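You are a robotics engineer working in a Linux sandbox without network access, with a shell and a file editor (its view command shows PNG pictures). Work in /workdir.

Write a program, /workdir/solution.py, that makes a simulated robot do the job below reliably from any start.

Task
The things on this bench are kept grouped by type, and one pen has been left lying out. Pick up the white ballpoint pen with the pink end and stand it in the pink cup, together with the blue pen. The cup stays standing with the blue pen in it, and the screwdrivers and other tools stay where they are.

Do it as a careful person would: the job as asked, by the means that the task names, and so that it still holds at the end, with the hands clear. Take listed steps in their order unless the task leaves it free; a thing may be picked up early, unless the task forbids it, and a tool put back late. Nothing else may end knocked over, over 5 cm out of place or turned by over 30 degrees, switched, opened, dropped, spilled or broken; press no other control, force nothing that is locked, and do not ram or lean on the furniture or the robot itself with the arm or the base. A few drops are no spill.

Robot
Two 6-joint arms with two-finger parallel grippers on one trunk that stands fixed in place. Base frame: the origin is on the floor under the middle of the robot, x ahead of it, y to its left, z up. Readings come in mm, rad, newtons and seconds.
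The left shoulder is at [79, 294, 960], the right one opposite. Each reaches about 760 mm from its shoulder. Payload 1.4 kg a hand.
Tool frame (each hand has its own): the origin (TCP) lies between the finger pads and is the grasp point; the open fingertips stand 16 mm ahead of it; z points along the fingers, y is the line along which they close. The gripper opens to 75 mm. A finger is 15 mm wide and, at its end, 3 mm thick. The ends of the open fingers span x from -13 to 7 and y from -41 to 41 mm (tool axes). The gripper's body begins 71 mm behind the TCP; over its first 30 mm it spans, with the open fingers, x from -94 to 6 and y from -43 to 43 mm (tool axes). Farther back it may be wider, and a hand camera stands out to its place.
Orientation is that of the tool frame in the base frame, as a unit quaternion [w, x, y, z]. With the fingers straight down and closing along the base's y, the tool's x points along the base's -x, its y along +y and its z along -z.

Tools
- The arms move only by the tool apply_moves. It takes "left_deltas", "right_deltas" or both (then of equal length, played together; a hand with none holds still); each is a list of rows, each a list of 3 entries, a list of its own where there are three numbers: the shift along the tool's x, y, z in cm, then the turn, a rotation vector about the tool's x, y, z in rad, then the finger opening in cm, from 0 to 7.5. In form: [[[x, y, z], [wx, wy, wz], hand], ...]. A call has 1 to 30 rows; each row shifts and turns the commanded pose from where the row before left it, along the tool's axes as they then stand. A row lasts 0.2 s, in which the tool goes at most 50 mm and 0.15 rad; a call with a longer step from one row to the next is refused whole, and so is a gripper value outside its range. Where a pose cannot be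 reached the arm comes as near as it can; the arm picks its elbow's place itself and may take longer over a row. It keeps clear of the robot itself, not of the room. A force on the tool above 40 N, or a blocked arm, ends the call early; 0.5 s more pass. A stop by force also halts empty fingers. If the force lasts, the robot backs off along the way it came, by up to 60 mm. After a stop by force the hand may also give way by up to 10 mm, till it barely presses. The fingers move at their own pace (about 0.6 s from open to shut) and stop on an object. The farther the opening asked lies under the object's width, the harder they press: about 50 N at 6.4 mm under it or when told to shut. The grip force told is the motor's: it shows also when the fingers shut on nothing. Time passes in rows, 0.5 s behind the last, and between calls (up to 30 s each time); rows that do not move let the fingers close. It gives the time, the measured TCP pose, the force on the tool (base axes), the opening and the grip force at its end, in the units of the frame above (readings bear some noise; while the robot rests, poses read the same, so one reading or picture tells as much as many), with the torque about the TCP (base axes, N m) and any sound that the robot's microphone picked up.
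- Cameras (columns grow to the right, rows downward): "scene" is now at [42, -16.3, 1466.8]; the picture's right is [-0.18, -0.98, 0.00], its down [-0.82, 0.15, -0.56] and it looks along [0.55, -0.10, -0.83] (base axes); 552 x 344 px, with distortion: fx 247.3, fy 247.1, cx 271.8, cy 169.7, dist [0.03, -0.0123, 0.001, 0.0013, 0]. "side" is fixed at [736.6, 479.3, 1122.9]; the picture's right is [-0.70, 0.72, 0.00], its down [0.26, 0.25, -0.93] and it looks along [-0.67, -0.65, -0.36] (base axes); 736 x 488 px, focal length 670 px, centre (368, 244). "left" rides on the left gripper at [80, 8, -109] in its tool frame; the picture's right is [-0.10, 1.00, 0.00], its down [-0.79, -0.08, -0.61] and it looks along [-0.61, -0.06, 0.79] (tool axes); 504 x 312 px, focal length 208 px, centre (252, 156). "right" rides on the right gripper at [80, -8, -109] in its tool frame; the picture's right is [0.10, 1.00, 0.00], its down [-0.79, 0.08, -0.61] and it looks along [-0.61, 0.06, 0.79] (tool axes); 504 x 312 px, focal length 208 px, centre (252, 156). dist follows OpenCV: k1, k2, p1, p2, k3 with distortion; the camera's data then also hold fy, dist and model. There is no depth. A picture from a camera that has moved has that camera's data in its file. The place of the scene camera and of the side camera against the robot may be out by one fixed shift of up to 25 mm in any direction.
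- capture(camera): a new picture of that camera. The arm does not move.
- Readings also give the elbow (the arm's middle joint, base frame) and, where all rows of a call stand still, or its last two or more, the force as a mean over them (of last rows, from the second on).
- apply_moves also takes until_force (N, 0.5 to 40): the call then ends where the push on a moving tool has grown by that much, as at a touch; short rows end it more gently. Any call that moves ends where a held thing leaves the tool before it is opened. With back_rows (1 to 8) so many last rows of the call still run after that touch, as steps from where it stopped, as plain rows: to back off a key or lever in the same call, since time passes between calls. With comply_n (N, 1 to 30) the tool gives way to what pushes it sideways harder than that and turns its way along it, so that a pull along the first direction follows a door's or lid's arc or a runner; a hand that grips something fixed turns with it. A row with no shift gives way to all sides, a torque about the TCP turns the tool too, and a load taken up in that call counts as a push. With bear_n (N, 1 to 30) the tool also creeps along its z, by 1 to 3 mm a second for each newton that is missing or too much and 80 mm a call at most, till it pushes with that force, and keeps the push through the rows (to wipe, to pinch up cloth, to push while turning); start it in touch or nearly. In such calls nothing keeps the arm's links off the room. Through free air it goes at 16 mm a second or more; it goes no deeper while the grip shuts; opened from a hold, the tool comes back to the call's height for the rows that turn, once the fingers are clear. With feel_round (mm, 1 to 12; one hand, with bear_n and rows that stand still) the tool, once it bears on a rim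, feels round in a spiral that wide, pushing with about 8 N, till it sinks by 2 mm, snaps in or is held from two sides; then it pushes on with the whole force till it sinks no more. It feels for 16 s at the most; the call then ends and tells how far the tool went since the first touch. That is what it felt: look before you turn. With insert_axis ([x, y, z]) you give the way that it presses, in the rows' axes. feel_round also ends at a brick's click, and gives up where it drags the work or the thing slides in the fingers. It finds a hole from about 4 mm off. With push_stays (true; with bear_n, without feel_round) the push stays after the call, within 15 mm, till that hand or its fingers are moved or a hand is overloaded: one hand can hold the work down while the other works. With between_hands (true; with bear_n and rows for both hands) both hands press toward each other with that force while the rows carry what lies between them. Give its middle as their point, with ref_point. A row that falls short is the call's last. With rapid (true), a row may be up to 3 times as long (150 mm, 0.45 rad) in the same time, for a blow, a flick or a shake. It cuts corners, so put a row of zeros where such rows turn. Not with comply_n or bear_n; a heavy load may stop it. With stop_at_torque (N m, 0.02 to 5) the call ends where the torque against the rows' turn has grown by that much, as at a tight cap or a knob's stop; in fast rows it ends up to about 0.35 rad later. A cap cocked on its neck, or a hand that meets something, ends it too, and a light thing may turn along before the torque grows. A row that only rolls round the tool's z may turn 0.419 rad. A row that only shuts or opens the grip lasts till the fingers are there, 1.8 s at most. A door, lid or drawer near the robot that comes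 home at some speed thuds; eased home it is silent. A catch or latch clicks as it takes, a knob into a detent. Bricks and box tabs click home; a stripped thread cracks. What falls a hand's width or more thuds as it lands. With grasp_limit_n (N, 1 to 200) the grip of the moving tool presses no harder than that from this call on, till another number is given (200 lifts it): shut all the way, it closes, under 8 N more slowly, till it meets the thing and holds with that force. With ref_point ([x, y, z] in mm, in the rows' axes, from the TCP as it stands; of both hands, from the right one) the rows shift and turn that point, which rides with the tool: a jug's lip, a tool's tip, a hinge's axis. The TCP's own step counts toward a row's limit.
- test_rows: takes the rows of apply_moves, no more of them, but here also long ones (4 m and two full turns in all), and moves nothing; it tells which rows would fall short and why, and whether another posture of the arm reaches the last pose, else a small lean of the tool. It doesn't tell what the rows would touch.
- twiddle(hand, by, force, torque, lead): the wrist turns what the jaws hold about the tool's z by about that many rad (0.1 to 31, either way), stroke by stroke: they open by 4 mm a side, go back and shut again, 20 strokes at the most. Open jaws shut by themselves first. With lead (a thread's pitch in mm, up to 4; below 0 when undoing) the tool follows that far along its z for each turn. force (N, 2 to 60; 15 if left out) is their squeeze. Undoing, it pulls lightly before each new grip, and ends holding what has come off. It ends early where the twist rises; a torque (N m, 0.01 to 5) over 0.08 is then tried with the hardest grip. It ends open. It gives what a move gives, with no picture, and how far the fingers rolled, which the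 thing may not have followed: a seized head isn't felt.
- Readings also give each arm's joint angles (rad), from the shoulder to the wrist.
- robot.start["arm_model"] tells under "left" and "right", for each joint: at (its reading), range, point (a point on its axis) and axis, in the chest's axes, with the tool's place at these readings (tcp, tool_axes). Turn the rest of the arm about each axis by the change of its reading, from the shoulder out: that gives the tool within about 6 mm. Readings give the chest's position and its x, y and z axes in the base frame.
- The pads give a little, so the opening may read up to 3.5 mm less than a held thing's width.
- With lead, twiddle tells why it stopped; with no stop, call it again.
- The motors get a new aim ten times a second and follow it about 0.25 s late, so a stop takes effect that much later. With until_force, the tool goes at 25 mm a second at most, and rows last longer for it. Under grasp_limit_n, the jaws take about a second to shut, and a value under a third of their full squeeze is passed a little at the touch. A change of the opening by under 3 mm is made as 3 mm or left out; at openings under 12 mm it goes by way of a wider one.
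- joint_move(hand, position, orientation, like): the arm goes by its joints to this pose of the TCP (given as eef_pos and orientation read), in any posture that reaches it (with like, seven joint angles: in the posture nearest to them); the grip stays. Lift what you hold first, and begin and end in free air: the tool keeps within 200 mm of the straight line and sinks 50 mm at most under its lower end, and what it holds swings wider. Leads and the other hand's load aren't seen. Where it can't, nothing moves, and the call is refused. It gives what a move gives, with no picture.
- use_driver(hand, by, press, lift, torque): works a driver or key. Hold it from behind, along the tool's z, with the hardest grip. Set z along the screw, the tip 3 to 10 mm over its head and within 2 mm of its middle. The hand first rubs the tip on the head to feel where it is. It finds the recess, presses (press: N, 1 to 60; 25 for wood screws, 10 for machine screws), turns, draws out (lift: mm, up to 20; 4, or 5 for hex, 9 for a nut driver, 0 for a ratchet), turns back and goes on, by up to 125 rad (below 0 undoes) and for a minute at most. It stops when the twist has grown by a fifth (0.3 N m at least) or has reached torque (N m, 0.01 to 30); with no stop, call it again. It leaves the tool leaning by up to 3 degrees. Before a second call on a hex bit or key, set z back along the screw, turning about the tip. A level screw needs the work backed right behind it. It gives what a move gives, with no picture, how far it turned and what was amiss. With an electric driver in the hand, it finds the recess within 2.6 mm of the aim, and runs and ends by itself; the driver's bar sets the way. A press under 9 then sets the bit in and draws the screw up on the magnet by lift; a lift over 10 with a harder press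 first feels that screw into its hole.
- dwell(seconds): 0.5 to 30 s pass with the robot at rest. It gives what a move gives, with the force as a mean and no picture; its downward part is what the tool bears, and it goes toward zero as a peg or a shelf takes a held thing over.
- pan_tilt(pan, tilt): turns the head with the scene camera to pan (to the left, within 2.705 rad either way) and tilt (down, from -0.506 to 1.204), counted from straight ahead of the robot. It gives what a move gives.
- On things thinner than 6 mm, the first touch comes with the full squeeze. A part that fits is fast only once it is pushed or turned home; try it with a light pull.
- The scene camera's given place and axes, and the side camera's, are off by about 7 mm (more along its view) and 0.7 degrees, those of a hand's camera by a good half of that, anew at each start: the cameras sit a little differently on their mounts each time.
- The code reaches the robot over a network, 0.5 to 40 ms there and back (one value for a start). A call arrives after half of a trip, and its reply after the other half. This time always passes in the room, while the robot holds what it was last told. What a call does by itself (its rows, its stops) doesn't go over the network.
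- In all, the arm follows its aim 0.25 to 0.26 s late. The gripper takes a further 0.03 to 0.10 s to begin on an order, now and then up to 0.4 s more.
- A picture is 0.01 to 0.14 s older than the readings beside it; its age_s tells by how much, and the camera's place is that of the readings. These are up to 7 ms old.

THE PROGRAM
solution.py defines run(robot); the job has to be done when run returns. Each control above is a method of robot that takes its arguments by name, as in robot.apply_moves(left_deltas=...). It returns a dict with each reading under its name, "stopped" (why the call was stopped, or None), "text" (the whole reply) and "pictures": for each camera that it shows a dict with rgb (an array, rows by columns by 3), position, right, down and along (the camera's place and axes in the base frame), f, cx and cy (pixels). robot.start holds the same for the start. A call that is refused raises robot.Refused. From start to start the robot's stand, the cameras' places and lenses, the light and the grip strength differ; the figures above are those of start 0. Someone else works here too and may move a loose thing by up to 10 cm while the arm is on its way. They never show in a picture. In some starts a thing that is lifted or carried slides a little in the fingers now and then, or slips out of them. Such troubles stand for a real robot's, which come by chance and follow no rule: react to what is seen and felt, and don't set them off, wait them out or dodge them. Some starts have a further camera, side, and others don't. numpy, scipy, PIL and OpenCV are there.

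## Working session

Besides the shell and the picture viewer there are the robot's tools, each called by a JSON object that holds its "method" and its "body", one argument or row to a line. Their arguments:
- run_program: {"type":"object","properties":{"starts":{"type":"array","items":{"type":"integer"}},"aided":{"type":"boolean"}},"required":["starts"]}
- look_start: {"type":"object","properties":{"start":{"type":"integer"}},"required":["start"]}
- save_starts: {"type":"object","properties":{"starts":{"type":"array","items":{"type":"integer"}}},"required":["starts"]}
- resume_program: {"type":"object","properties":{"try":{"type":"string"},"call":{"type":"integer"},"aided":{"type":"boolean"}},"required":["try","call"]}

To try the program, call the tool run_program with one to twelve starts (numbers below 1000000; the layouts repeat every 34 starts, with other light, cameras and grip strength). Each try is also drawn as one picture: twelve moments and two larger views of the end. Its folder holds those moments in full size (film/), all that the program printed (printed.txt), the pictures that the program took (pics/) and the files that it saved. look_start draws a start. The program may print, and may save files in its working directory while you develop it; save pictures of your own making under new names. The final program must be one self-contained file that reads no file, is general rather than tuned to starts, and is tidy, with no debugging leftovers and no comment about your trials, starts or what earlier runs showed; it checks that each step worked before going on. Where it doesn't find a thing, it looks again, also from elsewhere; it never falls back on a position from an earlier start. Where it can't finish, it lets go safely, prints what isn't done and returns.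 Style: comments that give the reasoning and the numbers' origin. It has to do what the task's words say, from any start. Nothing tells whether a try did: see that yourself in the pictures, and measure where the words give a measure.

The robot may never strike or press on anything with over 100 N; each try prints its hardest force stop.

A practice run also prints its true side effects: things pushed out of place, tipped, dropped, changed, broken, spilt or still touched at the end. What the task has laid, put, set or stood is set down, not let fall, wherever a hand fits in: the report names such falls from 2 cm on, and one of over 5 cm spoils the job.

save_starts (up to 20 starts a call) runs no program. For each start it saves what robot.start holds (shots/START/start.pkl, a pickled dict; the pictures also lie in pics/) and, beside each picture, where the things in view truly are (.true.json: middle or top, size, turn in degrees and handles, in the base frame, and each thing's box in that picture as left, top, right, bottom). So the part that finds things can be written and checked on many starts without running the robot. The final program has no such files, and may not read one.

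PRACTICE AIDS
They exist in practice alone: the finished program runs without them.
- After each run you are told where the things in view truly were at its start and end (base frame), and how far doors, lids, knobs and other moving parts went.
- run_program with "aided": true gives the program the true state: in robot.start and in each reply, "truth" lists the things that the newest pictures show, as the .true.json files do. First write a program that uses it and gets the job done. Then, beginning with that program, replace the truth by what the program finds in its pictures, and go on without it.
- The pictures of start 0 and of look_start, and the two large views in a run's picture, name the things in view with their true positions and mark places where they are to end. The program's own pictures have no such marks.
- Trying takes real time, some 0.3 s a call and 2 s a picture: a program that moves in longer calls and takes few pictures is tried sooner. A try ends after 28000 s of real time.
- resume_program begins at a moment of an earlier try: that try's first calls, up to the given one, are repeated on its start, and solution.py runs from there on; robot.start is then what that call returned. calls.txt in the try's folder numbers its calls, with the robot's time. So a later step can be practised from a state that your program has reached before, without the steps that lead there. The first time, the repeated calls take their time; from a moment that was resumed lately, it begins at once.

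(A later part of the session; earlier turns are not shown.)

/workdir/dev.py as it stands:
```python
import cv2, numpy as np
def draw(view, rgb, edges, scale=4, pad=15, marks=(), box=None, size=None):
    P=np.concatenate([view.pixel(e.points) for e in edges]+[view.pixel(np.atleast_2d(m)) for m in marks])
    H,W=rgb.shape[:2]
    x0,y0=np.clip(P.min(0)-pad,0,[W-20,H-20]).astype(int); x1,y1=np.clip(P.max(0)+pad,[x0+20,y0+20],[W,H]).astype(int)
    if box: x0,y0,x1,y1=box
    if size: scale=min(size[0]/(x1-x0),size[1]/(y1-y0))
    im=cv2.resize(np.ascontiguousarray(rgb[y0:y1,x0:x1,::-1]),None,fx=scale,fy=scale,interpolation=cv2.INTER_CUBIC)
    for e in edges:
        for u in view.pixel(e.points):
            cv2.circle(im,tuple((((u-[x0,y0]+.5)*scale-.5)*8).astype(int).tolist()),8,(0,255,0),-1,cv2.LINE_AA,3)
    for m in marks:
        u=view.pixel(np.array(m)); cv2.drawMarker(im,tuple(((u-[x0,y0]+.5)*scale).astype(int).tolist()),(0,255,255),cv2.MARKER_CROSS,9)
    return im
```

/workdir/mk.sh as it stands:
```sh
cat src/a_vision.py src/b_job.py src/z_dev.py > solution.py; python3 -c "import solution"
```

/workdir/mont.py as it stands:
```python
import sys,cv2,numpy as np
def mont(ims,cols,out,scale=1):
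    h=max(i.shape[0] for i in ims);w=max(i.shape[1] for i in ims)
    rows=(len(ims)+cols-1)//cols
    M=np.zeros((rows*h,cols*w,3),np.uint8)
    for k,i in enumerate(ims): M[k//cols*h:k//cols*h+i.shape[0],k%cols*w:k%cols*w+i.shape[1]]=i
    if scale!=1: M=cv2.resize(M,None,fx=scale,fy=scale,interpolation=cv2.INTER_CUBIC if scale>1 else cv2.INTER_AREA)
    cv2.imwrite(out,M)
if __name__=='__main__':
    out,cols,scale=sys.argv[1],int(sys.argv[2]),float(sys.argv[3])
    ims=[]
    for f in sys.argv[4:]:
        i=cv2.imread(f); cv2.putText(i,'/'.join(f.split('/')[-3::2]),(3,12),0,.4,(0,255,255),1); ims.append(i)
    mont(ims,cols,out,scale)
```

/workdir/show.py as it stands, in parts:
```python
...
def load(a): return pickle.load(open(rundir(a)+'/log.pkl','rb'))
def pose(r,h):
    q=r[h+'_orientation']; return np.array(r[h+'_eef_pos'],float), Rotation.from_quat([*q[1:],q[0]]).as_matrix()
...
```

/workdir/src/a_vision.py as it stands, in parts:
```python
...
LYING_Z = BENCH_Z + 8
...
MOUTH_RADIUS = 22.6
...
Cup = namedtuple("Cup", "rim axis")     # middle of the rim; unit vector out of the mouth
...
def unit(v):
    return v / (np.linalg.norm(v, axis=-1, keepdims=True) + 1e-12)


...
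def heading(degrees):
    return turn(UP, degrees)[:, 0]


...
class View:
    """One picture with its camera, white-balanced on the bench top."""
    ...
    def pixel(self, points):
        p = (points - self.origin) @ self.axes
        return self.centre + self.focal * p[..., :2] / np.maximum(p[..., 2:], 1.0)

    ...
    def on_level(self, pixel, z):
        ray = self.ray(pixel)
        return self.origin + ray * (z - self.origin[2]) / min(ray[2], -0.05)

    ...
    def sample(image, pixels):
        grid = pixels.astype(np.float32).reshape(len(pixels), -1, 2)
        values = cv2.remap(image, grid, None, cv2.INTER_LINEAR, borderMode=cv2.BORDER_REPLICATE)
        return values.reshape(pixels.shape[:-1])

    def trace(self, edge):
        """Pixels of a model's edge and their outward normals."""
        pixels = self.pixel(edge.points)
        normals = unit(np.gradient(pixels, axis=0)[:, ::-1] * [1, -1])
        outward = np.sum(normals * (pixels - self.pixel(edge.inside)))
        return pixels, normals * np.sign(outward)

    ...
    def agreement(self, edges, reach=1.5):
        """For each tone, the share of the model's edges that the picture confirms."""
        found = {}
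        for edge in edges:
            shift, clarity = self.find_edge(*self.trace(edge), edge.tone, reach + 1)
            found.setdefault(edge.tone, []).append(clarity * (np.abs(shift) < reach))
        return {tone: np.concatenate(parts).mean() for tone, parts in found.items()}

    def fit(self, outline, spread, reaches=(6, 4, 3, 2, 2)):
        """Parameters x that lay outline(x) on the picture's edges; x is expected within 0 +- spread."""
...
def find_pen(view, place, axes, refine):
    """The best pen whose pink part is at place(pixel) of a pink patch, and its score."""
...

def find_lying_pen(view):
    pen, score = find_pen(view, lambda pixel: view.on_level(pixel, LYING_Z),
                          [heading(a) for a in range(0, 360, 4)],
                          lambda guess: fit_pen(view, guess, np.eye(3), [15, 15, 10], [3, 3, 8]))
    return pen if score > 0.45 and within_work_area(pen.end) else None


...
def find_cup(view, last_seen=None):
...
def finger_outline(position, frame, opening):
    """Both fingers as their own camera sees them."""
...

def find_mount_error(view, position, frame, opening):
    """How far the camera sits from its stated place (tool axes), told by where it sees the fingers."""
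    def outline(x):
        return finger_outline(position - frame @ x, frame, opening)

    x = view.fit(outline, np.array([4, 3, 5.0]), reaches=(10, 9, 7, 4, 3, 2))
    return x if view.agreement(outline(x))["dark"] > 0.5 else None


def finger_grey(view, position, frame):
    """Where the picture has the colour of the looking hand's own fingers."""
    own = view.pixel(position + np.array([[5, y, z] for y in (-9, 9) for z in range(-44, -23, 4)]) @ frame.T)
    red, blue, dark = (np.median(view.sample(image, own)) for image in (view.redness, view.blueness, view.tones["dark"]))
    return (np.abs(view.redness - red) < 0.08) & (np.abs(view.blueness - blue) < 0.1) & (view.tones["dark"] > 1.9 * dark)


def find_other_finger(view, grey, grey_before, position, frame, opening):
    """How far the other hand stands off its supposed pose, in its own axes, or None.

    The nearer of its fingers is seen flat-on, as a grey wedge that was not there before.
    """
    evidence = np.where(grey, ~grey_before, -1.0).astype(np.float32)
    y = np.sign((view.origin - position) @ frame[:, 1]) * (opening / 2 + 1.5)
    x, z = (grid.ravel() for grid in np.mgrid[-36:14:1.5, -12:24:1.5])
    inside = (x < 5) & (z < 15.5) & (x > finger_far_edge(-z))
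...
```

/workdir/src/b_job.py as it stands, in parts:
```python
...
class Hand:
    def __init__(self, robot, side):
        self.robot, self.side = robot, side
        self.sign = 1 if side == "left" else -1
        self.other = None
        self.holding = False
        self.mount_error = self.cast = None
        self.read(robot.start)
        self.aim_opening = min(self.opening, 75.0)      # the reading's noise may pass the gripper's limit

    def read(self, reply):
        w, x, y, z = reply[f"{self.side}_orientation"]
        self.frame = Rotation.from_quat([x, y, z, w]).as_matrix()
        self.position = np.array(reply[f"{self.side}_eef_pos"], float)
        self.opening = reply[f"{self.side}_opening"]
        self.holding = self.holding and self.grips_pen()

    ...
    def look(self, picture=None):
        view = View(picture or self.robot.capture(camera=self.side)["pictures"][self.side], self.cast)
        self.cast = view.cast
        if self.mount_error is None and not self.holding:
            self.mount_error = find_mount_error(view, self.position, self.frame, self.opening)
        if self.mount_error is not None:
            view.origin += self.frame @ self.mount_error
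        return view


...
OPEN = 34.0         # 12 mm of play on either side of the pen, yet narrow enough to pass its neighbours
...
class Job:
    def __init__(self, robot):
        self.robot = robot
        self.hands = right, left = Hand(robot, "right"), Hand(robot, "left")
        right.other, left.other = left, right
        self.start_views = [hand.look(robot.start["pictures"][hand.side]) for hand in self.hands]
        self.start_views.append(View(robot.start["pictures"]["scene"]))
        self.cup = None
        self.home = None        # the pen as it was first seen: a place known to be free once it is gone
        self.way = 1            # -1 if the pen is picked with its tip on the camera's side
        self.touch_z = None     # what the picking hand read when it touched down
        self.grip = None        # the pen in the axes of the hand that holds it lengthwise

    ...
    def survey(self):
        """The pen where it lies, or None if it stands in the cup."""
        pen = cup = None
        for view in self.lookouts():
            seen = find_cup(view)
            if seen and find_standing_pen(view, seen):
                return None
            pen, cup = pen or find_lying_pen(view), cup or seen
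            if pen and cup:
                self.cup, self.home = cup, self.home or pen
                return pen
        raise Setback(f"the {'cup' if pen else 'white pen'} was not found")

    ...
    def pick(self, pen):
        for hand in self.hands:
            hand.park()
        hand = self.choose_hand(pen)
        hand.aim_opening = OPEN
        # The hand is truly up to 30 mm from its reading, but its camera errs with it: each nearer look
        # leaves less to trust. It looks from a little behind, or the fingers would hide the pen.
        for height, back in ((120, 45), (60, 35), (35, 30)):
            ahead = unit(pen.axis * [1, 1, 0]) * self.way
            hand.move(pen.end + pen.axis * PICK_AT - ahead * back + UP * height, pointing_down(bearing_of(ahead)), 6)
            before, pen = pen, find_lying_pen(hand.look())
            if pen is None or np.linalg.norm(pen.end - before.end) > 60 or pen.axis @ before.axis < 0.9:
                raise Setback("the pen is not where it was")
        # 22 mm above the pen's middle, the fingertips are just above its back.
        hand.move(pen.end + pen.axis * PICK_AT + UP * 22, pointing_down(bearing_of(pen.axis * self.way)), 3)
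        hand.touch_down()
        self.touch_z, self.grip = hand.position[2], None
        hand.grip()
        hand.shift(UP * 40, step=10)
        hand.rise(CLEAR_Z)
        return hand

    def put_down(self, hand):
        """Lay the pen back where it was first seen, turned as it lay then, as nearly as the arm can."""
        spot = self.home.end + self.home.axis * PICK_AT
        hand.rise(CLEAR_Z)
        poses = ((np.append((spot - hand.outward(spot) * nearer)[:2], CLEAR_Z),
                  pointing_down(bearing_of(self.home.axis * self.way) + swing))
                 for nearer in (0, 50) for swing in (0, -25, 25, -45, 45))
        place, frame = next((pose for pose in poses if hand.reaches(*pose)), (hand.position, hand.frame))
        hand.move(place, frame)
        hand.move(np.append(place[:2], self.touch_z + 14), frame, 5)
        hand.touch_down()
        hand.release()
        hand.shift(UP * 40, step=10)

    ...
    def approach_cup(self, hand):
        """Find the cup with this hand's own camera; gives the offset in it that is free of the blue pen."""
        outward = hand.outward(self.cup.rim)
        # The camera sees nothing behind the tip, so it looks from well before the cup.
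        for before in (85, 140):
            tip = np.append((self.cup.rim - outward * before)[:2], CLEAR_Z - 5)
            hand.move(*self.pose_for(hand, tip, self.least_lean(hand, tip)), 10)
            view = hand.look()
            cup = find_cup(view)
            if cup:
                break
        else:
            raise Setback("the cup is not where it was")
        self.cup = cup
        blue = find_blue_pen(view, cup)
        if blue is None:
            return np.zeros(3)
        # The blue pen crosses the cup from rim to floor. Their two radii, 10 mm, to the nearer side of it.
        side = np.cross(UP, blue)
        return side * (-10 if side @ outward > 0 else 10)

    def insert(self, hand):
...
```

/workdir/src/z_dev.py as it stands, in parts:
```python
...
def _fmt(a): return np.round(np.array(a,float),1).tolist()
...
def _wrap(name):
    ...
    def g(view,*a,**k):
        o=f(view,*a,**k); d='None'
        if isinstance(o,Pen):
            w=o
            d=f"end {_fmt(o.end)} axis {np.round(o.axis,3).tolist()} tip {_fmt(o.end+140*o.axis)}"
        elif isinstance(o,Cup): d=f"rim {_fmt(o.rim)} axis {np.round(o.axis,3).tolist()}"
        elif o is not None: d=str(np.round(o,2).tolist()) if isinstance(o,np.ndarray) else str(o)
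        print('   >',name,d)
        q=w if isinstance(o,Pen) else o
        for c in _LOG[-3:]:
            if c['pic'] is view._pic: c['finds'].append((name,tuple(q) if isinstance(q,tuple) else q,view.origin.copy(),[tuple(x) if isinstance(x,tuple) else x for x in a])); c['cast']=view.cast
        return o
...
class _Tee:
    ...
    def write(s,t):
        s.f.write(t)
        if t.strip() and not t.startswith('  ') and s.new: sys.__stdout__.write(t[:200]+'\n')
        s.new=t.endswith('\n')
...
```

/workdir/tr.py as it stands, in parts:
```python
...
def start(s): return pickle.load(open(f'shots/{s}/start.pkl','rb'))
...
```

View /workdir/v/a.png

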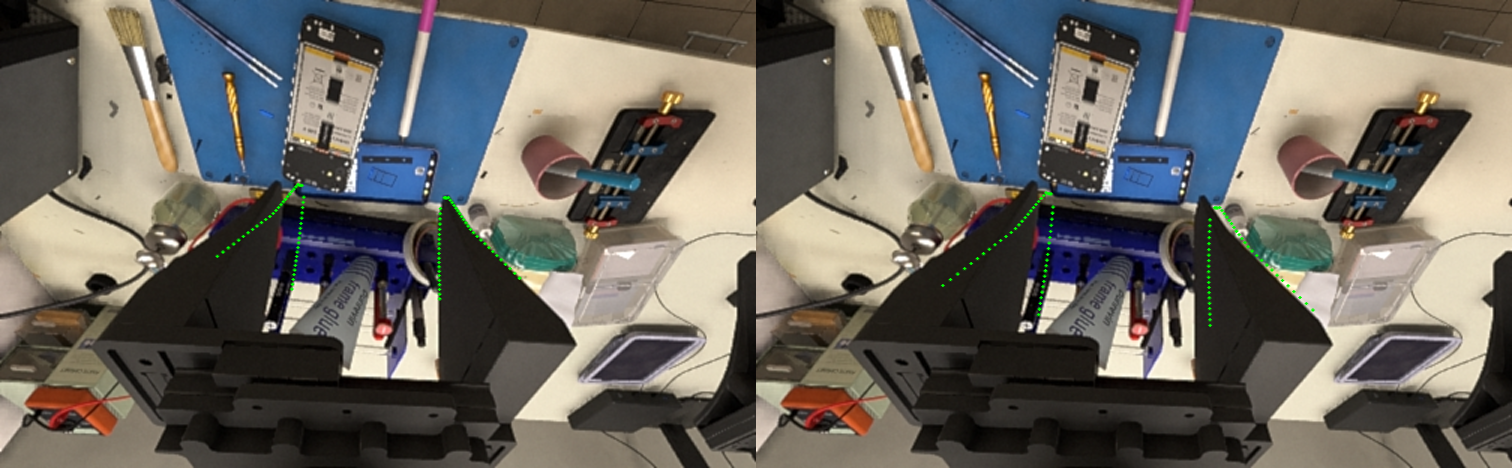

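```bash
cd /workdir; python3 - <<'E'
p='src/a_vision.py'; s=open(p).read()
old=s[s.index('def find_mount_error'):s.index('def finger_grey')]
new='''def find_mount_error(view, position, frame, opening):
    """How far the camera sits from its stated place (tool axes), told by where it sees the fingers.

    Also gives how well the worse of the two fingers then fits, 0 to 1.
    """
    edges = finger_outline(position, frame, opening)
    points = np.concatenate([edge.points for edge in edges])
    normals = np.concatenate([view.trace(edge)[1] for edge in edges])
    # The fit's own reach is too short: search three times the stated error of about 4 mm first.
    errors = np.mgrid[-12:12.1, -12:12.1, -15:15.1:3].reshape(3, -1).T
    pixels = view.pixel(points - (errors @ frame.T)[:, None])
    inner, outer = (view.sample(view.tones["dark"], pixels + side * 2 * normals) for side in (-1, 1))
    # The fingers are near black, so the step across their edge is large against their own brightness.
    steps = np.clip((inner - outer) / (0.05 - inner), -1, 1).mean(axis=1)
    coarse = errors[np.argmax(steps)]

    def outline(x):
        return finger_outline(position - frame @ (coarse + x), frame, opening)

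    x = view.fit(outline, np.array([3, 2, 4.0]), reaches=(4, 3, 2))
    return coarse + x, min(view.agreement(finger)["dark"] for finger in (outline(x)[:3], outline(x)[3:]))


'''
open(p,'w').write(s.replace(old,new))
E
cat > t11.py <<'E'
import sys,pickle,time; sys.path.insert(0,'src')
from a_vision import *
from show import pose
from dev import draw
from mont import mont
ims=[]
for s in range(40):
    st=pickle.load(open(f'shots/{s}/start.pkl','rb'))
    out=[]
    for h in('right','left'):
        v=View(st['pictures'][h]); p,R=pose(st,h); op=st[h+'_opening']
        t=time.time();x,a=find_mount_error(v,p,R,op);t=time.time()-t
        out.append(f"{h[0]} {x.round(1)} {a:.2f}")
        if str(s)+h[0] in sys.argv[1:]:
            ims.append(draw(v,st['pictures'][h]['rgb'],finger_outline(p-R@x,R,op),size=(500,300),box=(100,80,404,260)))
    print(s,*out,sep=' | ',end='\n' if s%2 else '   ||  ')
print(t)
if ims: mont(ims,3,'v/a.png')
E
python3 t11.py 5r 7l 33r 25l 29l 10r
cat > t12.py <<'E'
import sys,pickle,time; sys.path.insert(0,'src')
from a_vision import *
from show import *
for a in sys.argv[1:]:
    L=load(a); print(a)
    for i,c in enumerate(L[:16]):
        h=c['cam']
        if h=='scene' or c['r'] is None: continue
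        op=c['r'][h+'_opening']
        p,R=pose(c['r'],h); x,g=find_mount_error(View(c['pic']),p,R,op)
        print(f"   {i}{h[0]} op{op:.0f} {x.round(1)} {g:.2f}",end='')
    print()
E
python3 t12.py 12s6 12s12 12s14 12s15 12s16 12s5
```

```text
0 | r [-0.9 -0.4  0.2] 0.84 | l [-1.6  0.6  1.9] 0.75   ||  1 | r [-5.2  2.  -5.3] 0.69 | l [-2.7 -4.1 -0.5] 0.79
2 | r [ 2.7  1.8 -7.8] 0.68 | l [ 0.2 -1.2 -2.9] 0.78   ||  3 | r [ 0.5 -0.8 -2.8] 0.82 | l [ 3.7  0.2 -5.4] 0.78
4 | r [ 2.5  1.7 -3.2] 0.66 | l [ 0.2 -1.6 -2.8] 0.70   ||  5 | r [-3.2  7.3 -4.5] 0.63 | l [-6.6  1.2  3.7] 0.87
6 | r [-2.6 -4.3 -1.3] 0.73 | l [-0.1  0.3 -3.6] 0.80   ||  7 | r [-3.5  1.2 -1.9] 0.78 | l [ 4.3  7.5 -2.5] 0.65
8 | r [0.5 0.3 1.1] 0.65 | l [ 0.7  4.7 -3.6] 0.80   ||  9 | r [ 4.  -2.5 -6.7] 0.45 | l [-3.8 -4.1  7.5] 0.84
10 | r [  2.2   3.4 -12.4] 0.69 | l [ 0.5 -0.3 -4.5] 0.66   ||  11 | r [ 3.3 -0.   0. ] 0.62 | l [-0.8 -2.1  3.5] 0.92
12 | r [-0.8  1.8  2.6] 0.79 | l [-4.5  5.4 -1.9] 0.66   ||  13 | r [-1.3 -0.3 -6.6] 0.33 | l [-1.4  3.9 -2.3] 0.70
14 | r [-2.2  0.4  1.5] 0.57 | l [ 0.7  1.7 -2.7] 0.94   ||  15 | r [ 0.7 -0.7 -0.1] 0.73 | l [ 0.6 -1.9 -2.8] 0.74
16 | r [ 2.9 -0.4 -2.7] 0.70 | l [-2.  -3.   4.9] 0.83   ||  17 | r [-1.   1.6  2.1] 0.65 | l [ 2.6  2.7 -0.1] 0.92
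18 | r [-1.2  2.1 -3.6] 0.56 | l [ 0.6  2.  -2.6] 0.86   ||  19 | r [-8.7 -1.1 -0.5] 0.81 | l [-0.5 -3.1 -3.3] 0.80
20 | r [-7.8 -2.1  0.1] 0.67 | l [ 4.8  1.8 -6.8] 0.66   ||  21 | r [ 1.9 -2.2  3. ] 0.47 | l [-4.2  1.5  0.5] 0.69
22 | r [ 8.7  0.3 -5.8] 0.66 | l [-1.2  4.6  1.4] 0.53   ||  23 | r [ 1.9  0.8 -6. ] 0.86 | l [ 6.   4.9 -3.1] 0.70
24 | r [ 1.2 -1.9 -5.4] 0.39 | l [-1.   1.3  0.6] 0.96   ||  25 | r [-6.3 -0.4 -2.9] 0.71 | l [-1.1  4.2  4.1] 0.48
26 | r [-2.6 -1.3 -0.7] 0.68 | l [-3.5 -0.2 -3.6] 0.48   ||  27 | r [-0.2  0.   0.4] 0.55 | l [ 6.1 -1.2 -9.6] 0.95
28 | r [-1.4 -2.6 -2.9] 0.63 | l [-8.9 -0.1  7. ] 0.44   ||  29 | r [ 1.4  1.2 -7.3] 0.64 | l [-8.6 -1.7  3.2] 0.38
30 | r [ 1.8  0.2 -4.8] 0.70 | l [-2.  -0.7  0.7] 0.90   ||  31 | r [ 1.  -0.7 -2.4] 0.76 | l [ 1.5 -0.7 -9.7] 0.98
32 | r [-1.8  0.3 -3.6] 0.70 | l [1.9 1.1 2.5] 0.90   ||  33 | r [ 3.6 -2.6 -5.8] 0.56 | l [ 2.7 -0.4 -1.9] 0.85
34 | r [-0.1 -0.4  5.5] 0.78 | l [-4.9  0.6 -1.5] 0.82   ||  35 | r [-0.7  1.3 -5.1] 0.77 | l [-3.1  0.8  2.3] 0.75
36 | r [  3.1   1.5 -12.5] 0.75 | l [-4.2 -1.8 -7.6] 0.64   ||  37 | r [-1.6  0.7 -2.8] 0.85 | l [-2.7 -1.2  0.4] 0.86
38 | r [-3.8  1.8  0.5] 0.77 | l [-4.3 -4.1  1.8] 0.85   ||  39 | r [ 2.4 -3.1  0.1] 0.61 | l [ 0.9 -2.8 -2.4] 0.71
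0.03819608688354492
12s6
   0r op34 [-3.6 -3.9 -0.1] 0.80   1r op34 [-3.8 -3.8 -0.1] 0.92   2r op34 [-3.5 -4.   0. ] 0.70   3r op9 [-6.3 -3.   4.1] 0.62   4l op40 [-0.4  0.7 -2.6] 0.91   5l op40 [-0.5  0.5 -1.9] 0.88   6l op40 [-1.6  0.4 -0.4] 0.63   7r op9 [-6.4 -3.   4.2] 0.66   8l op40 [-0.9  0.7 -1.2] 0.85   9r op9 [-6.3 -3.   4.1] 0.65   10l op9 [-8.7 -0.7 10.3] 0.24   11l op9 [-9.1 -0.9 11.4] 0.55   12l op9 [-10.4  -0.9  14.3] 0.46   13l op9 [-8.7 -0.8 10.2] 0.41   14l op9 [ 1.2 -0.9 -1.1] 0.09   15l op9 [  9.7  -0.3 -13.9] 0.23
12s12
   0r op34 [-1.5  1.9  3.1] 0.80   1r op34 [-1.3  1.9  3.1] 0.85   2r op34 [-1.5  2.   3.1] 0.74   3r op9 [-1.9  1.8  4.1] 0.51   4l op40 [-4.6  5.3 -1.7] 0.96   5l op40 [-4.5  5.2 -0.4] 0.85   6l op40 [-5.1  4.7 -0.5] 0.77   7r op9 [-1.9  1.7  3.8] 0.52   8l op40 [-5.   5.3  0.5] 0.72   9r op9 [-1.9  1.7  4.1] 0.53   10l op9 [-6.   5.4  0.3] 0.62   11l op9 [-6.   4.9  0.1] 0.79   12l op9 [-12.6   4.1  11.8] 0.45   13l op9 [-9.5  4.2  7.6] 0.32   14l op9 [-12.6   4.1  12.8] 0.42   15l op9 [-11.1   4.4  10.4] 0.36
12s14
   0r op34 [-3.5  0.7  4.3] 0.82   1r op34 [-3.4  1.1  3.5] 0.87   2r op34 [-3.6  1.1  4.1] 0.74   3r op9 [-5.7  0.7  8. ] 0.63   4l op40 [-0.3  1.6 -1.8] 0.78   5l op40 [-0.8  1.6 -1.2] 0.72   6l op40 [-1.1  1.7  0.4] 0.55   7r op9 [-5.6  0.7  7.7] 0.64   8l op9 [-3.6  1.3  3.8] 0.55   9l op9 [-9.   0.7 13. ] 0.53   10l op9 [-5.5  0.6  7.5] 0.42   11l op9 [-10.2   0.7  14.9] 0.38   12l op9 [-10.8   0.2  17.1] 0.33   13l op9 [-6.2  0.8  8.7] 0.38   14l op9 [-6.9  0.6  9.4] 0.45   15r op34 [-4.2  0.7  5.6] 0.53
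12s15
   0r op34 [ 0.1 -1.   0.9] 0.85   1r op34 [ 0.5 -0.7  0.8] 0.85   2r op34 [ 0.1 -0.3  0.8] 0.79   3r op9 [-1.4 -0.4  4.4] 0.49   4l op40 [-0.4 -2.  -2.4] 0.87   5l op40 [-0.5 -2.1 -1.1] 0.69   6l op40 [-0.8 -1.9 -0.5] 0.69   7r op9 [-1.6 -0.3  4.5] 0.50   8l op9 [-8.8 -2.7 12.8] 0.33   9l op9 [-9.4 -2.4 13.2] 0.58   10l op9 [-6.1 -2.2  7.4] 0.59   11r op34 [-0.3 -0.4  1.5] 0.48   12l op9 [-5.5 -2.4  6.6] 0.42   13l op9 [-11.   -2.6  16. ] 0.61   14l op9 [-4.1 -2.   4.8] 0.64   15l op9 [-7.3 -2.2 10. ] 0.60
12s16
   0r op34 [ 2.3 -0.6 -0.7] 0.82   1r op34 [ 2.6 -0.6 -1.3] 0.77   2r op34 [ 2.  -0.3 -0.8] 0.75   3r op10 [ 2.  -0.2 -0. ] 0.50   4l op40 [-2.7 -2.9  5.6] 0.89   5l op40 [-2.7 -2.9  5.9] 0.70   6l op40 [-2.8 -2.8  6. ] 0.47   7r op10 [ 2.  -0.2  0.1] 0.51   8l op40 [-2.9 -2.7  6.6] 0.52   9r op10 [ 1.7 -0.2  0.5] 0.51   10l op10 [-6.1 -2.7 11.3] 0.44   11l op9 [-7.4 -2.7 13.2] 0.50   12l op9 [-8.7 -2.9 14.7] 0.52   13l op9 [ 1.  -2.6 -0.3] 0.28   14l op9 [ 0.2 -2.5  1.6] 0.27   15l op9 [-1.2 -2.6  4.6] 0.44
12s5
   0r op34 [-3.5  7.3 -3.8] 0.83   1r op34 [-3.6  7.2 -3.5] 0.67   2r op34 [-3.8  7.4 -3.7] 0.71   3r op9 [-7.3  7.2  2.7] 0.70   4r op34 [-4.7  6.9 -1.5] 0.43   5r op34 [-3.6  7.4 -3.1] 0.89   6r op34 [-4.   7.4 -2.9] 0.81   7r op34 [-3.8  7.1 -3.3] 0.64   8r op9 [-7.1  7.4  2.2] 0.71   9r op34 [-4.5  7.6 -2. ] 0.41   10r op34 [-3.4  7.2 -3.9] 0.89   11r op34 [-4.1  7.3 -2.8] 0.74   12r op34 [-4.   7.3 -2. ] 0.69   13r op9 [-6.   7.   0.2] 0.71   14r op34 [-4.7  7.  -1.5] 0.45   15r op34 [-3.5  7.6 -4.2] 0.87
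```

View /workdir/v/a.png

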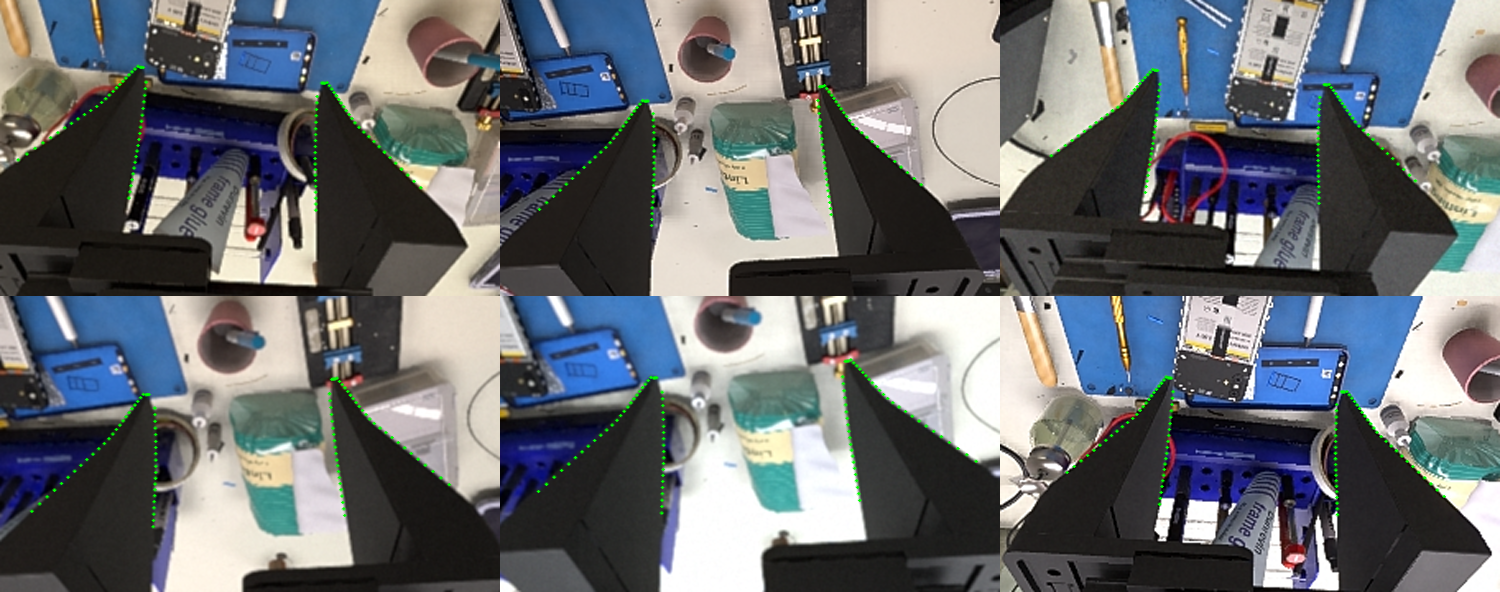

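```bash
cd /workdir; python3 - <<'E'
p='src/b_job.py'; s=open(p).read()
s=s.replace('''        self.mount_error = self.cast = None
''','''        self.cast = None
        self.mount_error, self.mount_fit = np.zeros(3), 0.3     # a fit under 0.3 is no better than none
''')
s=s.replace('''        if self.mount_error is None and not self.holding:
            self.mount_error = find_mount_error(view, self.position, self.frame, self.opening)
        if self.mount_error is not None:
            view.origin += self.frame @ self.mount_error
''','''        if self.opening > OPEN - 5:     # dark things behind the fingers spoil the fit, so the best one is kept
            error, fit = find_mount_error(view, self.position, self.frame, self.opening)
            if fit > self.mount_fit:
                self.mount_error, self.mount_fit = error, fit
        view.origin += self.frame @ self.mount_error
''')
s=s.replace("self.cup, self.home = cup, self.home or pen\n","self.cup = cup\n")
s=s.replace("before, pen = pen, find_lying_pen(hand.look())","before, pen = pen, find_lying_pen(hand.look(), pen.end[2])")
s=s.replace("""        self.touch_z, self.grip = hand.position[2], None
""","""        self.home, self.touch_z, self.grip = self.home or pen, hand.position[2], None
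""")
s=s.replace("# the pen as it was first seen: a place known to be free once it is gone","# the pen where it was first picked: a place known to be free once it is gone")
s=s.replace("Lay the pen back where it was first seen","Lay the pen back where it was first picked")
open(p,'w').write(s)
p='src/a_vision.py'; s=open(p).read()
s=s.replace('''def find_lying_pen(view):
    pen, score = find_pen(view, lambda pixel: view.on_level(pixel, LYING_Z),''','''def find_lying_pen(view, z=LYING_Z):
    pen, score = find_pen(view, lambda pixel: view.on_level(pixel, z),''')
open(p,'w').write(s)
p='src/z_dev.py'; s=open(p).read()
s=s.replace("        elif o is not None: d=","        elif name=='find_mount_error': d=f'{_fmt(o[0])} {o[1]:.2f}'\n        elif o is not None: d=")
open(p,'w').write(s)
E
for s in 15 16; do echo; sed -n '/== insert/,/== survey/p' runs/012_start$s/trace.txt | cut -c1-150 | grep -v test; done
```

```text
  == insert
  #43 t46.9 l n8 [281.1, 159.0, 1024.9] F[1.6, -3.2, 3.1] op8.7 
  #44 CAP9 left 
   > find_cup rim [379.9, 86.1, 834.1] axis [-0.075, -0.006, 0.997]
   > find_blue_pen None
  #46 t48.7 l n5 [344.3, 107.9, 1027.9] F[-5.1, 4.0, -3.1] op8.7 
  #47 t50.9 l n8 [347.1, 100.4, 982.3] F[6.1, -3.2, 2.6] op8.7 
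  #48 CAP10 left 
   > find_slide 2.75
   > find_cup rim [376.0, 85.9, 831.4] axis [-0.081, -0.001, 0.997]
Setback: the pen slid in the fingers.
  == recover
  #49 t52.0 l n2 [346.9, 101.3, 1006.1] F[-1.1, 2.1, -2.5] op8.7 
  == locate_cup
  #50 t52.8 l n1 [346.9, 101.2, 1010.7] F[-1.3, 1.8, -4.2] op8.7 
  #51 t54.7 l n7 [271.1, 207.1, 1008.9] F[2.0, -1.9, 1.1] op8.7 
  #52 CAP11 right 
   > find_cup rim [372.5, 103.6, 827.7] axis [-0.051, -0.004, 0.999]
  == measure_grip
  #54 t57.6 l n11 [303.1, -1.0, 1026.4] F[-4.0, 5.4, -3.7] op8.7 
  #55 t58.9 l n4 [306.0, -10.0, 952.1] F[1.2, -0.9, 1.3] op8.7 
  #56 CAP12 left 
   > find_slide 4.0
   > find_held_pen end [306.3, -10.4, 962.4] axis [0.089, -0.12, -0.989] tip [318.8, -27.2, 824.0]
  #57 t60.5 l n5 [287.9, 13.9, 1006.7] F[0.3, -0.6, -2.8] op8.7 
   grip Pen(end=array([-4.66283245,  0.04115847, -9.23963347]), axis=array([ 0.26727324, -0.00138116,  0.96361979]))
  == insert
  #59 t62.6 l n8 [287.1, 157.7, 1028.0] F[2.6, -2.8, 2.1] op8.7 
  #60 CAP13 left 
   > find_cup rim [380.2, 87.1, 833.8] axis [-0.079, -0.005, 0.997]
   > find_blue_pen None
  #62 t64.2 l n4 [343.7, 109.2, 1032.4] F[-4.7, 4.1, -5.5] op8.7 
  #63 t66.4 l n8 [346.4, 101.2, 985.7] F[6.1, -3.1, 2.7] op8.7 
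  #64 t67.1 l n1 [345.2, 102.1, 988.4] F[4.0, -2.1, 1.4] op8.7 
  #65 CAP14 left 
   > find_slide 1.25
   > find_cup rim [377.1, 86.0, 830.8] axis [-0.084, -0.002, 0.996]
  #66 t68.6 l n4 [345.6, 100.9, 968.4] F[1.6, -0.2, 2.9] op8.7 
  #67 t69.3 l n1 [345.1, 100.3, 966.0] F[2.2, -2.2, 2.3] op8.7 
  #68 CAP15 left 
   > find_slide 1.25
   > find_cup rim [373.1, 86.9, 832.6] axis [-0.083, 0.002, 0.997]
  #69 t70.8 l n4 [345.2, 99.5, 947.2] F[-0.4, 0.9, 1.5] op8.7 
  #70 t71.6 l n1 [345.6, 98.9, 943.6] F[-0.8, -0.3, 1.8] op8.7 
  #71 CAP16 left 
   > find_slide 1.75
   > find_cup rim [371.3, 87.9, 832.9] axis [-0.077, -0.001, 0.997]
  #72 t73.1 l n4 [348.8, 97.4, 921.8] F[-0.5, 0.1, 2.4] op8.7 
  #73 CAP17 left 
   > find_slide 1.75
   > find_cup rim [368.9, 92.1, 832.0] axis [-0.083, 0.001, 0.997]
  #74 t74.6 l n4 [349.1, 100.8, 903.9] F[-0.1, -1.5, 3.7] op8.7 
  #75 CAP18 left 
   > find_slide 1.75
   > find_cup rim [367.6, 93.6, 832.0] axis [-0.078, -0.002, 0.997]
  #76 t75.8 l n2 [349.1, 101.0, 903.7] F[-0.5, 0.1, 2.5] op33.8 
  #77 t77.5 l n5 [347.9, 103.3, 942.9] F[-1.6, 0.8, -3.0] op33.8 
  == survey

  == insert
  #49 t48.5 l n8 [281.2, 144.5, 1021.5] F[2.1, -2.0, 0.0] op9.0 
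  #50 CAP11 left 
   > find_cup rim [360.0, 79.9, 831.7] axis [-0.005, 0.044, 0.999]
   > find_blue_pen None
  #52 t50.0 l n4 [333.7, 108.1, 1022.5] F[-4.2, 2.8, -3.6] op9.0 
  #53 t52.1 l n8 [338.2, 102.1, 980.4] F[2.2, -3.2, 1.8] op9.0 
  #54 CAP12 left 
   > find_slide -1.0
   > find_cup rim [359.6, 83.4, 828.0] axis [-0.007, 0.055, 0.998]
  #55 t53.8 l n5 [340.7, 104.2, 957.4] F[4.4, -2.7, 2.0] op9.0 
  #56 CAP13 left 
   > find_slide -1.0
   > find_cup rim [359.9, 85.0, 828.7] axis [-0.005, 0.047, 0.999]
  #57 t55.3 l n4 [342.9, 101.2, 937.4] F[1.0, -0.4, 2.1] op9.0 
  #58 t56.0 l n1 [343.2, 102.0, 933.8] F[0.4, 1.1, 1.7] op9.0 
  #59 CAP14 left 
   > find_slide -1.0
   > find_cup rim [357.9, 86.2, 828.6] axis [-0.015, 0.056, 0.998]
  #60 t57.6 l n4 [344.2, 101.7, 911.3] F[1.0, -1.6, 3.1] op9.0 
  #61 CAP15 left 
   > find_slide -0.5
   > find_cup rim [357.8, 90.9, 828.1] axis [-0.013, 0.057, 0.998]
  #62 t58.8 l n3 [345.0, 101.2, 894.0] F[-0.2, 0.6, 2.2] op9.0 
  #63 CAP16 left 
   > find_slide -1.0
   > find_cup rim [357.8, 92.3, 827.6] axis [-0.019, 0.061, 0.998]
  #64 t60.2 l n2 [344.9, 101.1, 893.7] F[-1.5, 1.2, 1.2] op34.0 
  #65 t61.7 l n5 [344.2, 102.2, 933.9] F[-0.6, -0.5, -4.0] op34.0 
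  == survey
```

```bash
cd /workdir; grep -h -B2 "find_blue_pen" runs/012_start{6,12,14}/trace.txt | cut -c1-100; python3 show.py -f 12s15:9,14,18 12s16:11,13,16
```

```text
  #51 CAP11 left 
   > find_cup rim [409.1, 40.3, 828.5] axis [-0.016, 0.021, 1.0]
   > find_blue_pen [-0.31, -0.95, 0.0]
--
  #74 CAP19 right 
   > find_cup rim [417.8, 46.1, 821.6] axis [0.002, -0.003, 1.0]
   > find_blue_pen None
  #75 CAP20 left 
   > find_cup rim [406.7, 37.1, 824.6] axis [-0.016, 0.032, 0.999]
   > find_blue_pen [-0.59, -0.81, 0.0]
--
  #48 CAP11 left 
   > find_cup rim [395.8, 71.6, 802.9] axis [0.075, -0.018, 0.997]
   > find_blue_pen [-0.59, 0.81, 0.0]
--
  #70 CAP19 right 
   > find_cup rim [417.7, 57.1, 828.4] axis [-0.031, -0.029, 0.999]
   > find_blue_pen [-0.41, 0.91, 0.0]
--
  #44 CAP9 left 
   > find_cup rim [359.9, 98.8, 820.7] axis [0.004, 0.001, 1.0]
   > find_blue_pen [-0.59, 0.81, 0.0]
--
  #62 CAP16 right 
   > find_cup rim [343.6, 95.4, 822.2] axis [0.035, -0.004, 0.999]
   > find_blue_pen [-0.5, 0.87, 0.0]
```

View /workdir/v/a.png

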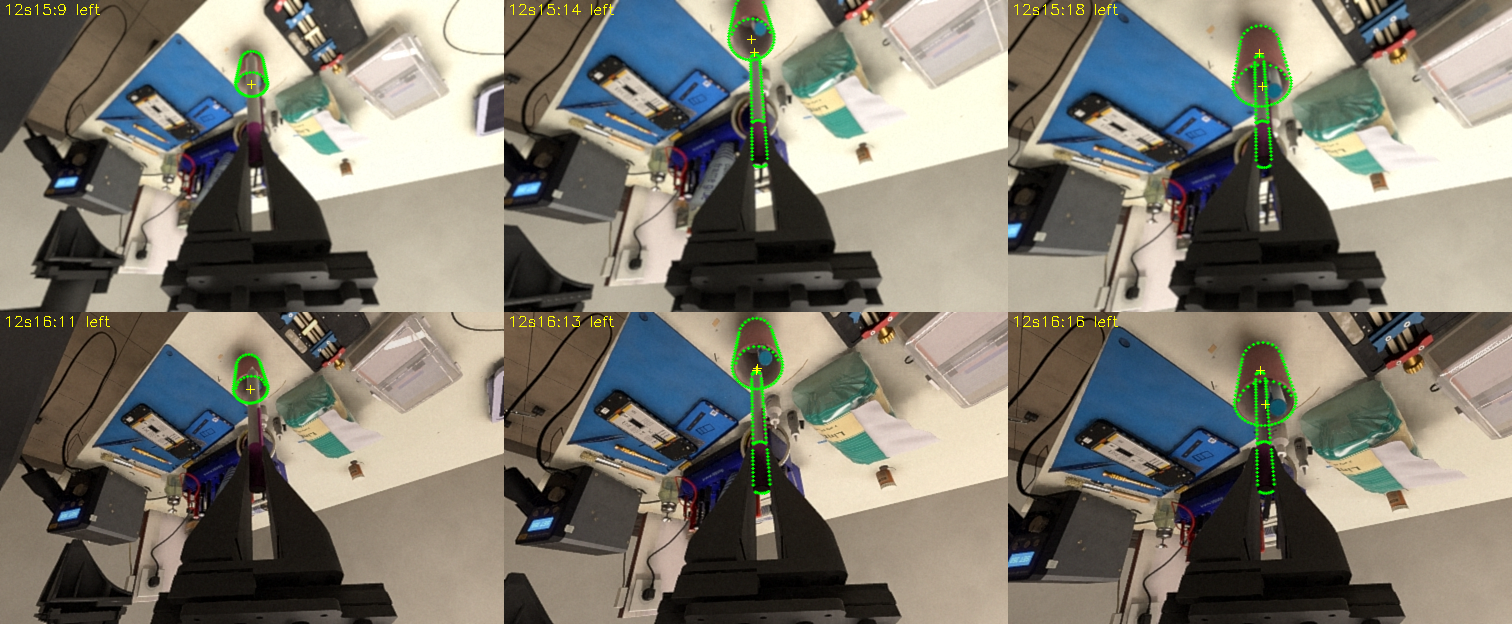

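```bash
cd /workdir; python3 show.py -f 12s6:0,11,13,19,20 12s12:11; grep -A12 '"gel pen"' shots/6/pics/000_scene.true.json | tr -d ' \n' | cut -c1-300; echo; grep -A12 '"gel pen"' shots/12/pics/000_scene.true.json | tr -d ' \n' | cut -c1-300; cat tr.py
```

```text
{"time_s":0.0,"things":[{"name":"ballpointpen","centre":[351.0,-107.0,768.0],"size":[11.0,11.0,140.0],"yaw":-90.0,"tilt":90,"foot_top_z":[763.0,774.0],"box":[215,126,241,171]},{"name":"cup","top":[410.0,50.0,764.0],"size":[27.0,27.0],"yaw":-90.0},{"name":"ribboncable","centre":[389.0,-183.0,774.0],"

{"time_s":0.0,"things":[{"name":"ballpointpen","centre":[351.0,-107.0,768.0],"size":[11.0,11.0,140.0],"yaw":-90.0,"tilt":90,"foot_top_z":[763.0,774.0],"box":[283,134,293,173]},{"name":"cup","top":[410.0,50.0,764.0],"size":[27.0,27.0],"yaw":-90.0},{"name":"gelpen","centre":[404.0,62.0,815.0],"size":[
import json,pickle,glob,sys
def truth(s):
    T={}
    for f in glob.glob(f'shots/{s}/pics/*.true.json'):
        for t in json.load(open(f))['things']:
            T.setdefault(t['name'],t)
    return T
def start(s): return pickle.load(open(f'shots/{s}/start.pkl','rb'))
if __name__=='__main__':
  for s in range(40):
    T=truth(s);d=start(s)
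    p=T.get('ballpoint pen');c=T.get('pen cup');g=T.get('gel pen')
    print(s,'pen',p and (p['centre'],p['size'],p['yaw'],p['tilt'],p['foot_top_z']),'cup',c and (c['centre'],c['size']),'gel',g and (g['centre'],g['yaw'],g['tilt'],g['size'][2]), 'side' in d['pictures'])
  for s in range(40):
    d=start(s);print(s,d['left_eef_pos'],d['right_eef_pos'],d['chest position'],d['head pan, tilt'],d['pictures']['left']['f'],d['pictures']['left']['rgb'].shape,d['pictures']['scene']['f'],d['pictures']['scene']['rgb'].shape,list(d['pictures']))
```

View /workdir/v/a.png

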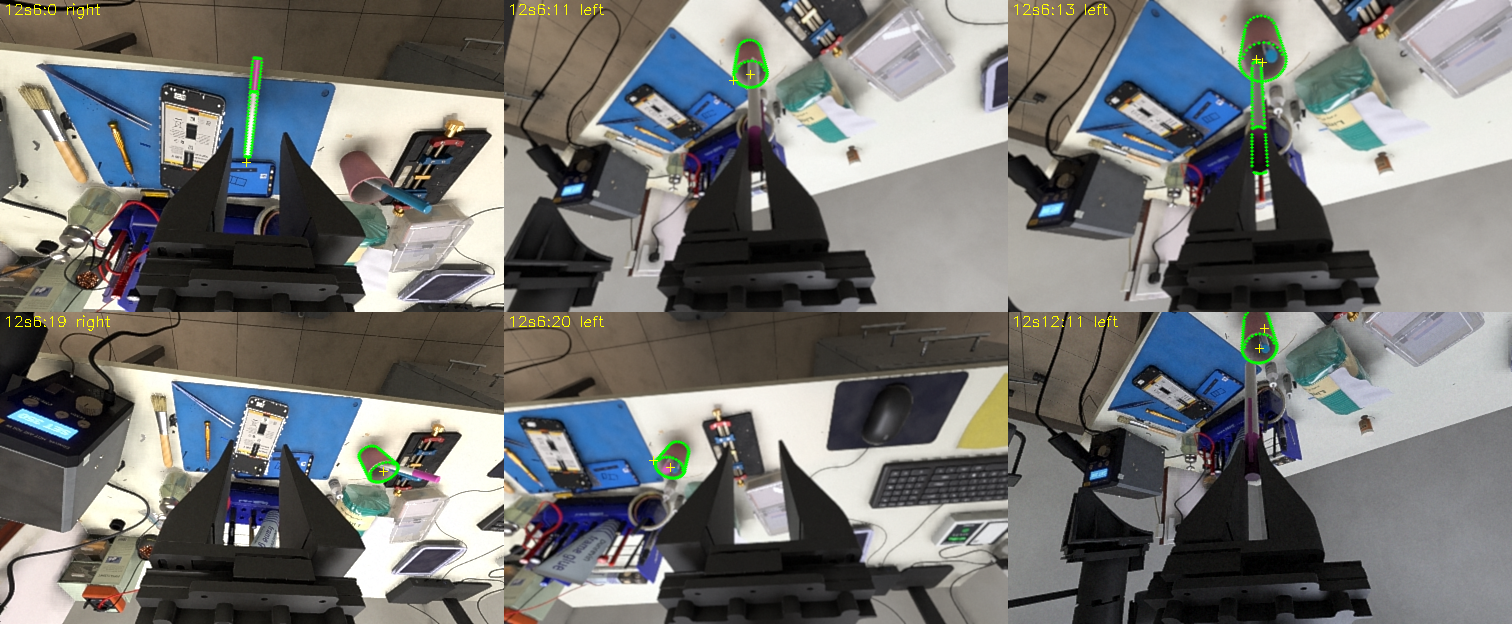

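```bash
cd /workdir; cat > t13.py <<'E'
import sys,pickle,glob; sys.path.insert(0,'src')
from a_vision import *
from collections import Counter
def blue(view,cup,mode):
    teal = ((view.redness < -0.5) & (view.blueness > 0.03) & (view.blueness < 0.45)).astype(np.float32)
    best,bs=None,0
    res=[]
    for bearing in range(0,360,6):
        lean=heading(bearing)
        for tilt in (15,21,27):
            axis = cup.axis * np.cos(np.radians(tilt)) + lean * np.sin(np.radians(tilt))
            cap = cup.rim + lean * (MOUTH_RADIUS - 6) + np.linspace(0, 46, 12)[:, None] * axis
            side = unit(np.cross(axis, cap[6] - view.origin))
            on, left, right = (view.sample(teal, view.pixel(cap + side * s)).mean() for s in (0, -9, 9))
            res.append((on-max(left,right) if mode else on-(left+right)/2,bearing))
    res=np.array(res); top=res[res[:,0]>res[:,0].max()-0.05]
    d=np.mean([heading(b) for b in top[:,1]],axis=0)
    return res[:,0].max(), np.degrees(np.arctan2(d[1],d[0]))
import os
if not os.path.exists('cupviews.pkl'):
    items=[]
    for s in range(40):
        st=pickle.load(open(f'shots/{s}/start.pkl','rb'))
        for k in('right','left','scene'):
            v=View(st['pictures'][k]); c=find_cup(v)
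            if c: items.append((f'S{s}{k[0]}',st['pictures'][k],None,tuple(c),v.origin))
    for d in sorted(glob.glob('runs/012_*')):
        for i,c in enumerate(pickle.load(open(d+'/log.pkl','rb'))[:22]):
            v=View(c['pic'],c.get('cast')); cup=find_cup(v)
            if cup: items.append((f"12s{d.split('start')[1]}:{i}{c['cam'][0]}",c['pic'],c.get('cast'),tuple(cup),v.origin))
    pickle.dump(items,open('cupviews.pkl','wb'))
items=pickle.load(open('cupviews.pkl','rb'))
R={}
for tag,pic,cast,cup,o in items:
    v=View(pic,cast); sc,b=blue(v,Cup(*cup),1)
    R.setdefault(('S' if tag[0]=='S' else 'R')+tag[-1],[]).append((tag,sc,b))
for k,l in R.items():
    good=[x for x in l if abs(x[2]-120)<25]; bad=[x for x in l if abs(x[2]-120)>=25 and x[1]>0.15]
    print(k,len(l),'good',len(good),np.percentile([x[1] for x in good],[0,10,25,50]).round(2),np.percentile([x[2] for x in good if x[1]>.5],[0,50,100]).round(),'bad',[(t,round(s,2),round(b)) for t,s,b in bad])
E
python3 t13.py
```

```text
Sr 40 good 40 [0.78 0.86 0.91 0.94] [120. 126. 135.] bad []
Sl 40 good 40 [0.3  0.37 0.43 0.57] [121. 126. 138.] bad []
Ss 39 good 27 [0.09 0.13 0.18 0.23] [132. 132. 132.] bad []
Rr 60 good 53 [0.24 0.37 0.63 0.89] [114. 120. 132.] bad [('12s12:2r', np.float64(0.79), 152), ('12s14:2r', np.float64(0.83), 180), ('12s14:3r', np.float64(0.27), 149), ('12s14:7r', np.float64(0.28), 152), ('12s15:2r', np.float64(0.69), 180), ('12s16:2r', np.float64(0.77), 153), ('12s6:2r', np.float64(0.83), 180)]
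Rl 50 good 40 [0.25 0.33 0.44 0.59] [100. 125. 132.] bad [('12s14:5l', np.float64(0.63), 147), ('12s15:9l', np.float64(0.16), -102), ('12s16:8l', np.float64(0.64), 156), ('12s16:11l', np.float64(0.24), -120), ('12s6:11l', np.float64(0.42), -114), ('12s6:20l', np.float64(0.62), -126)]
```

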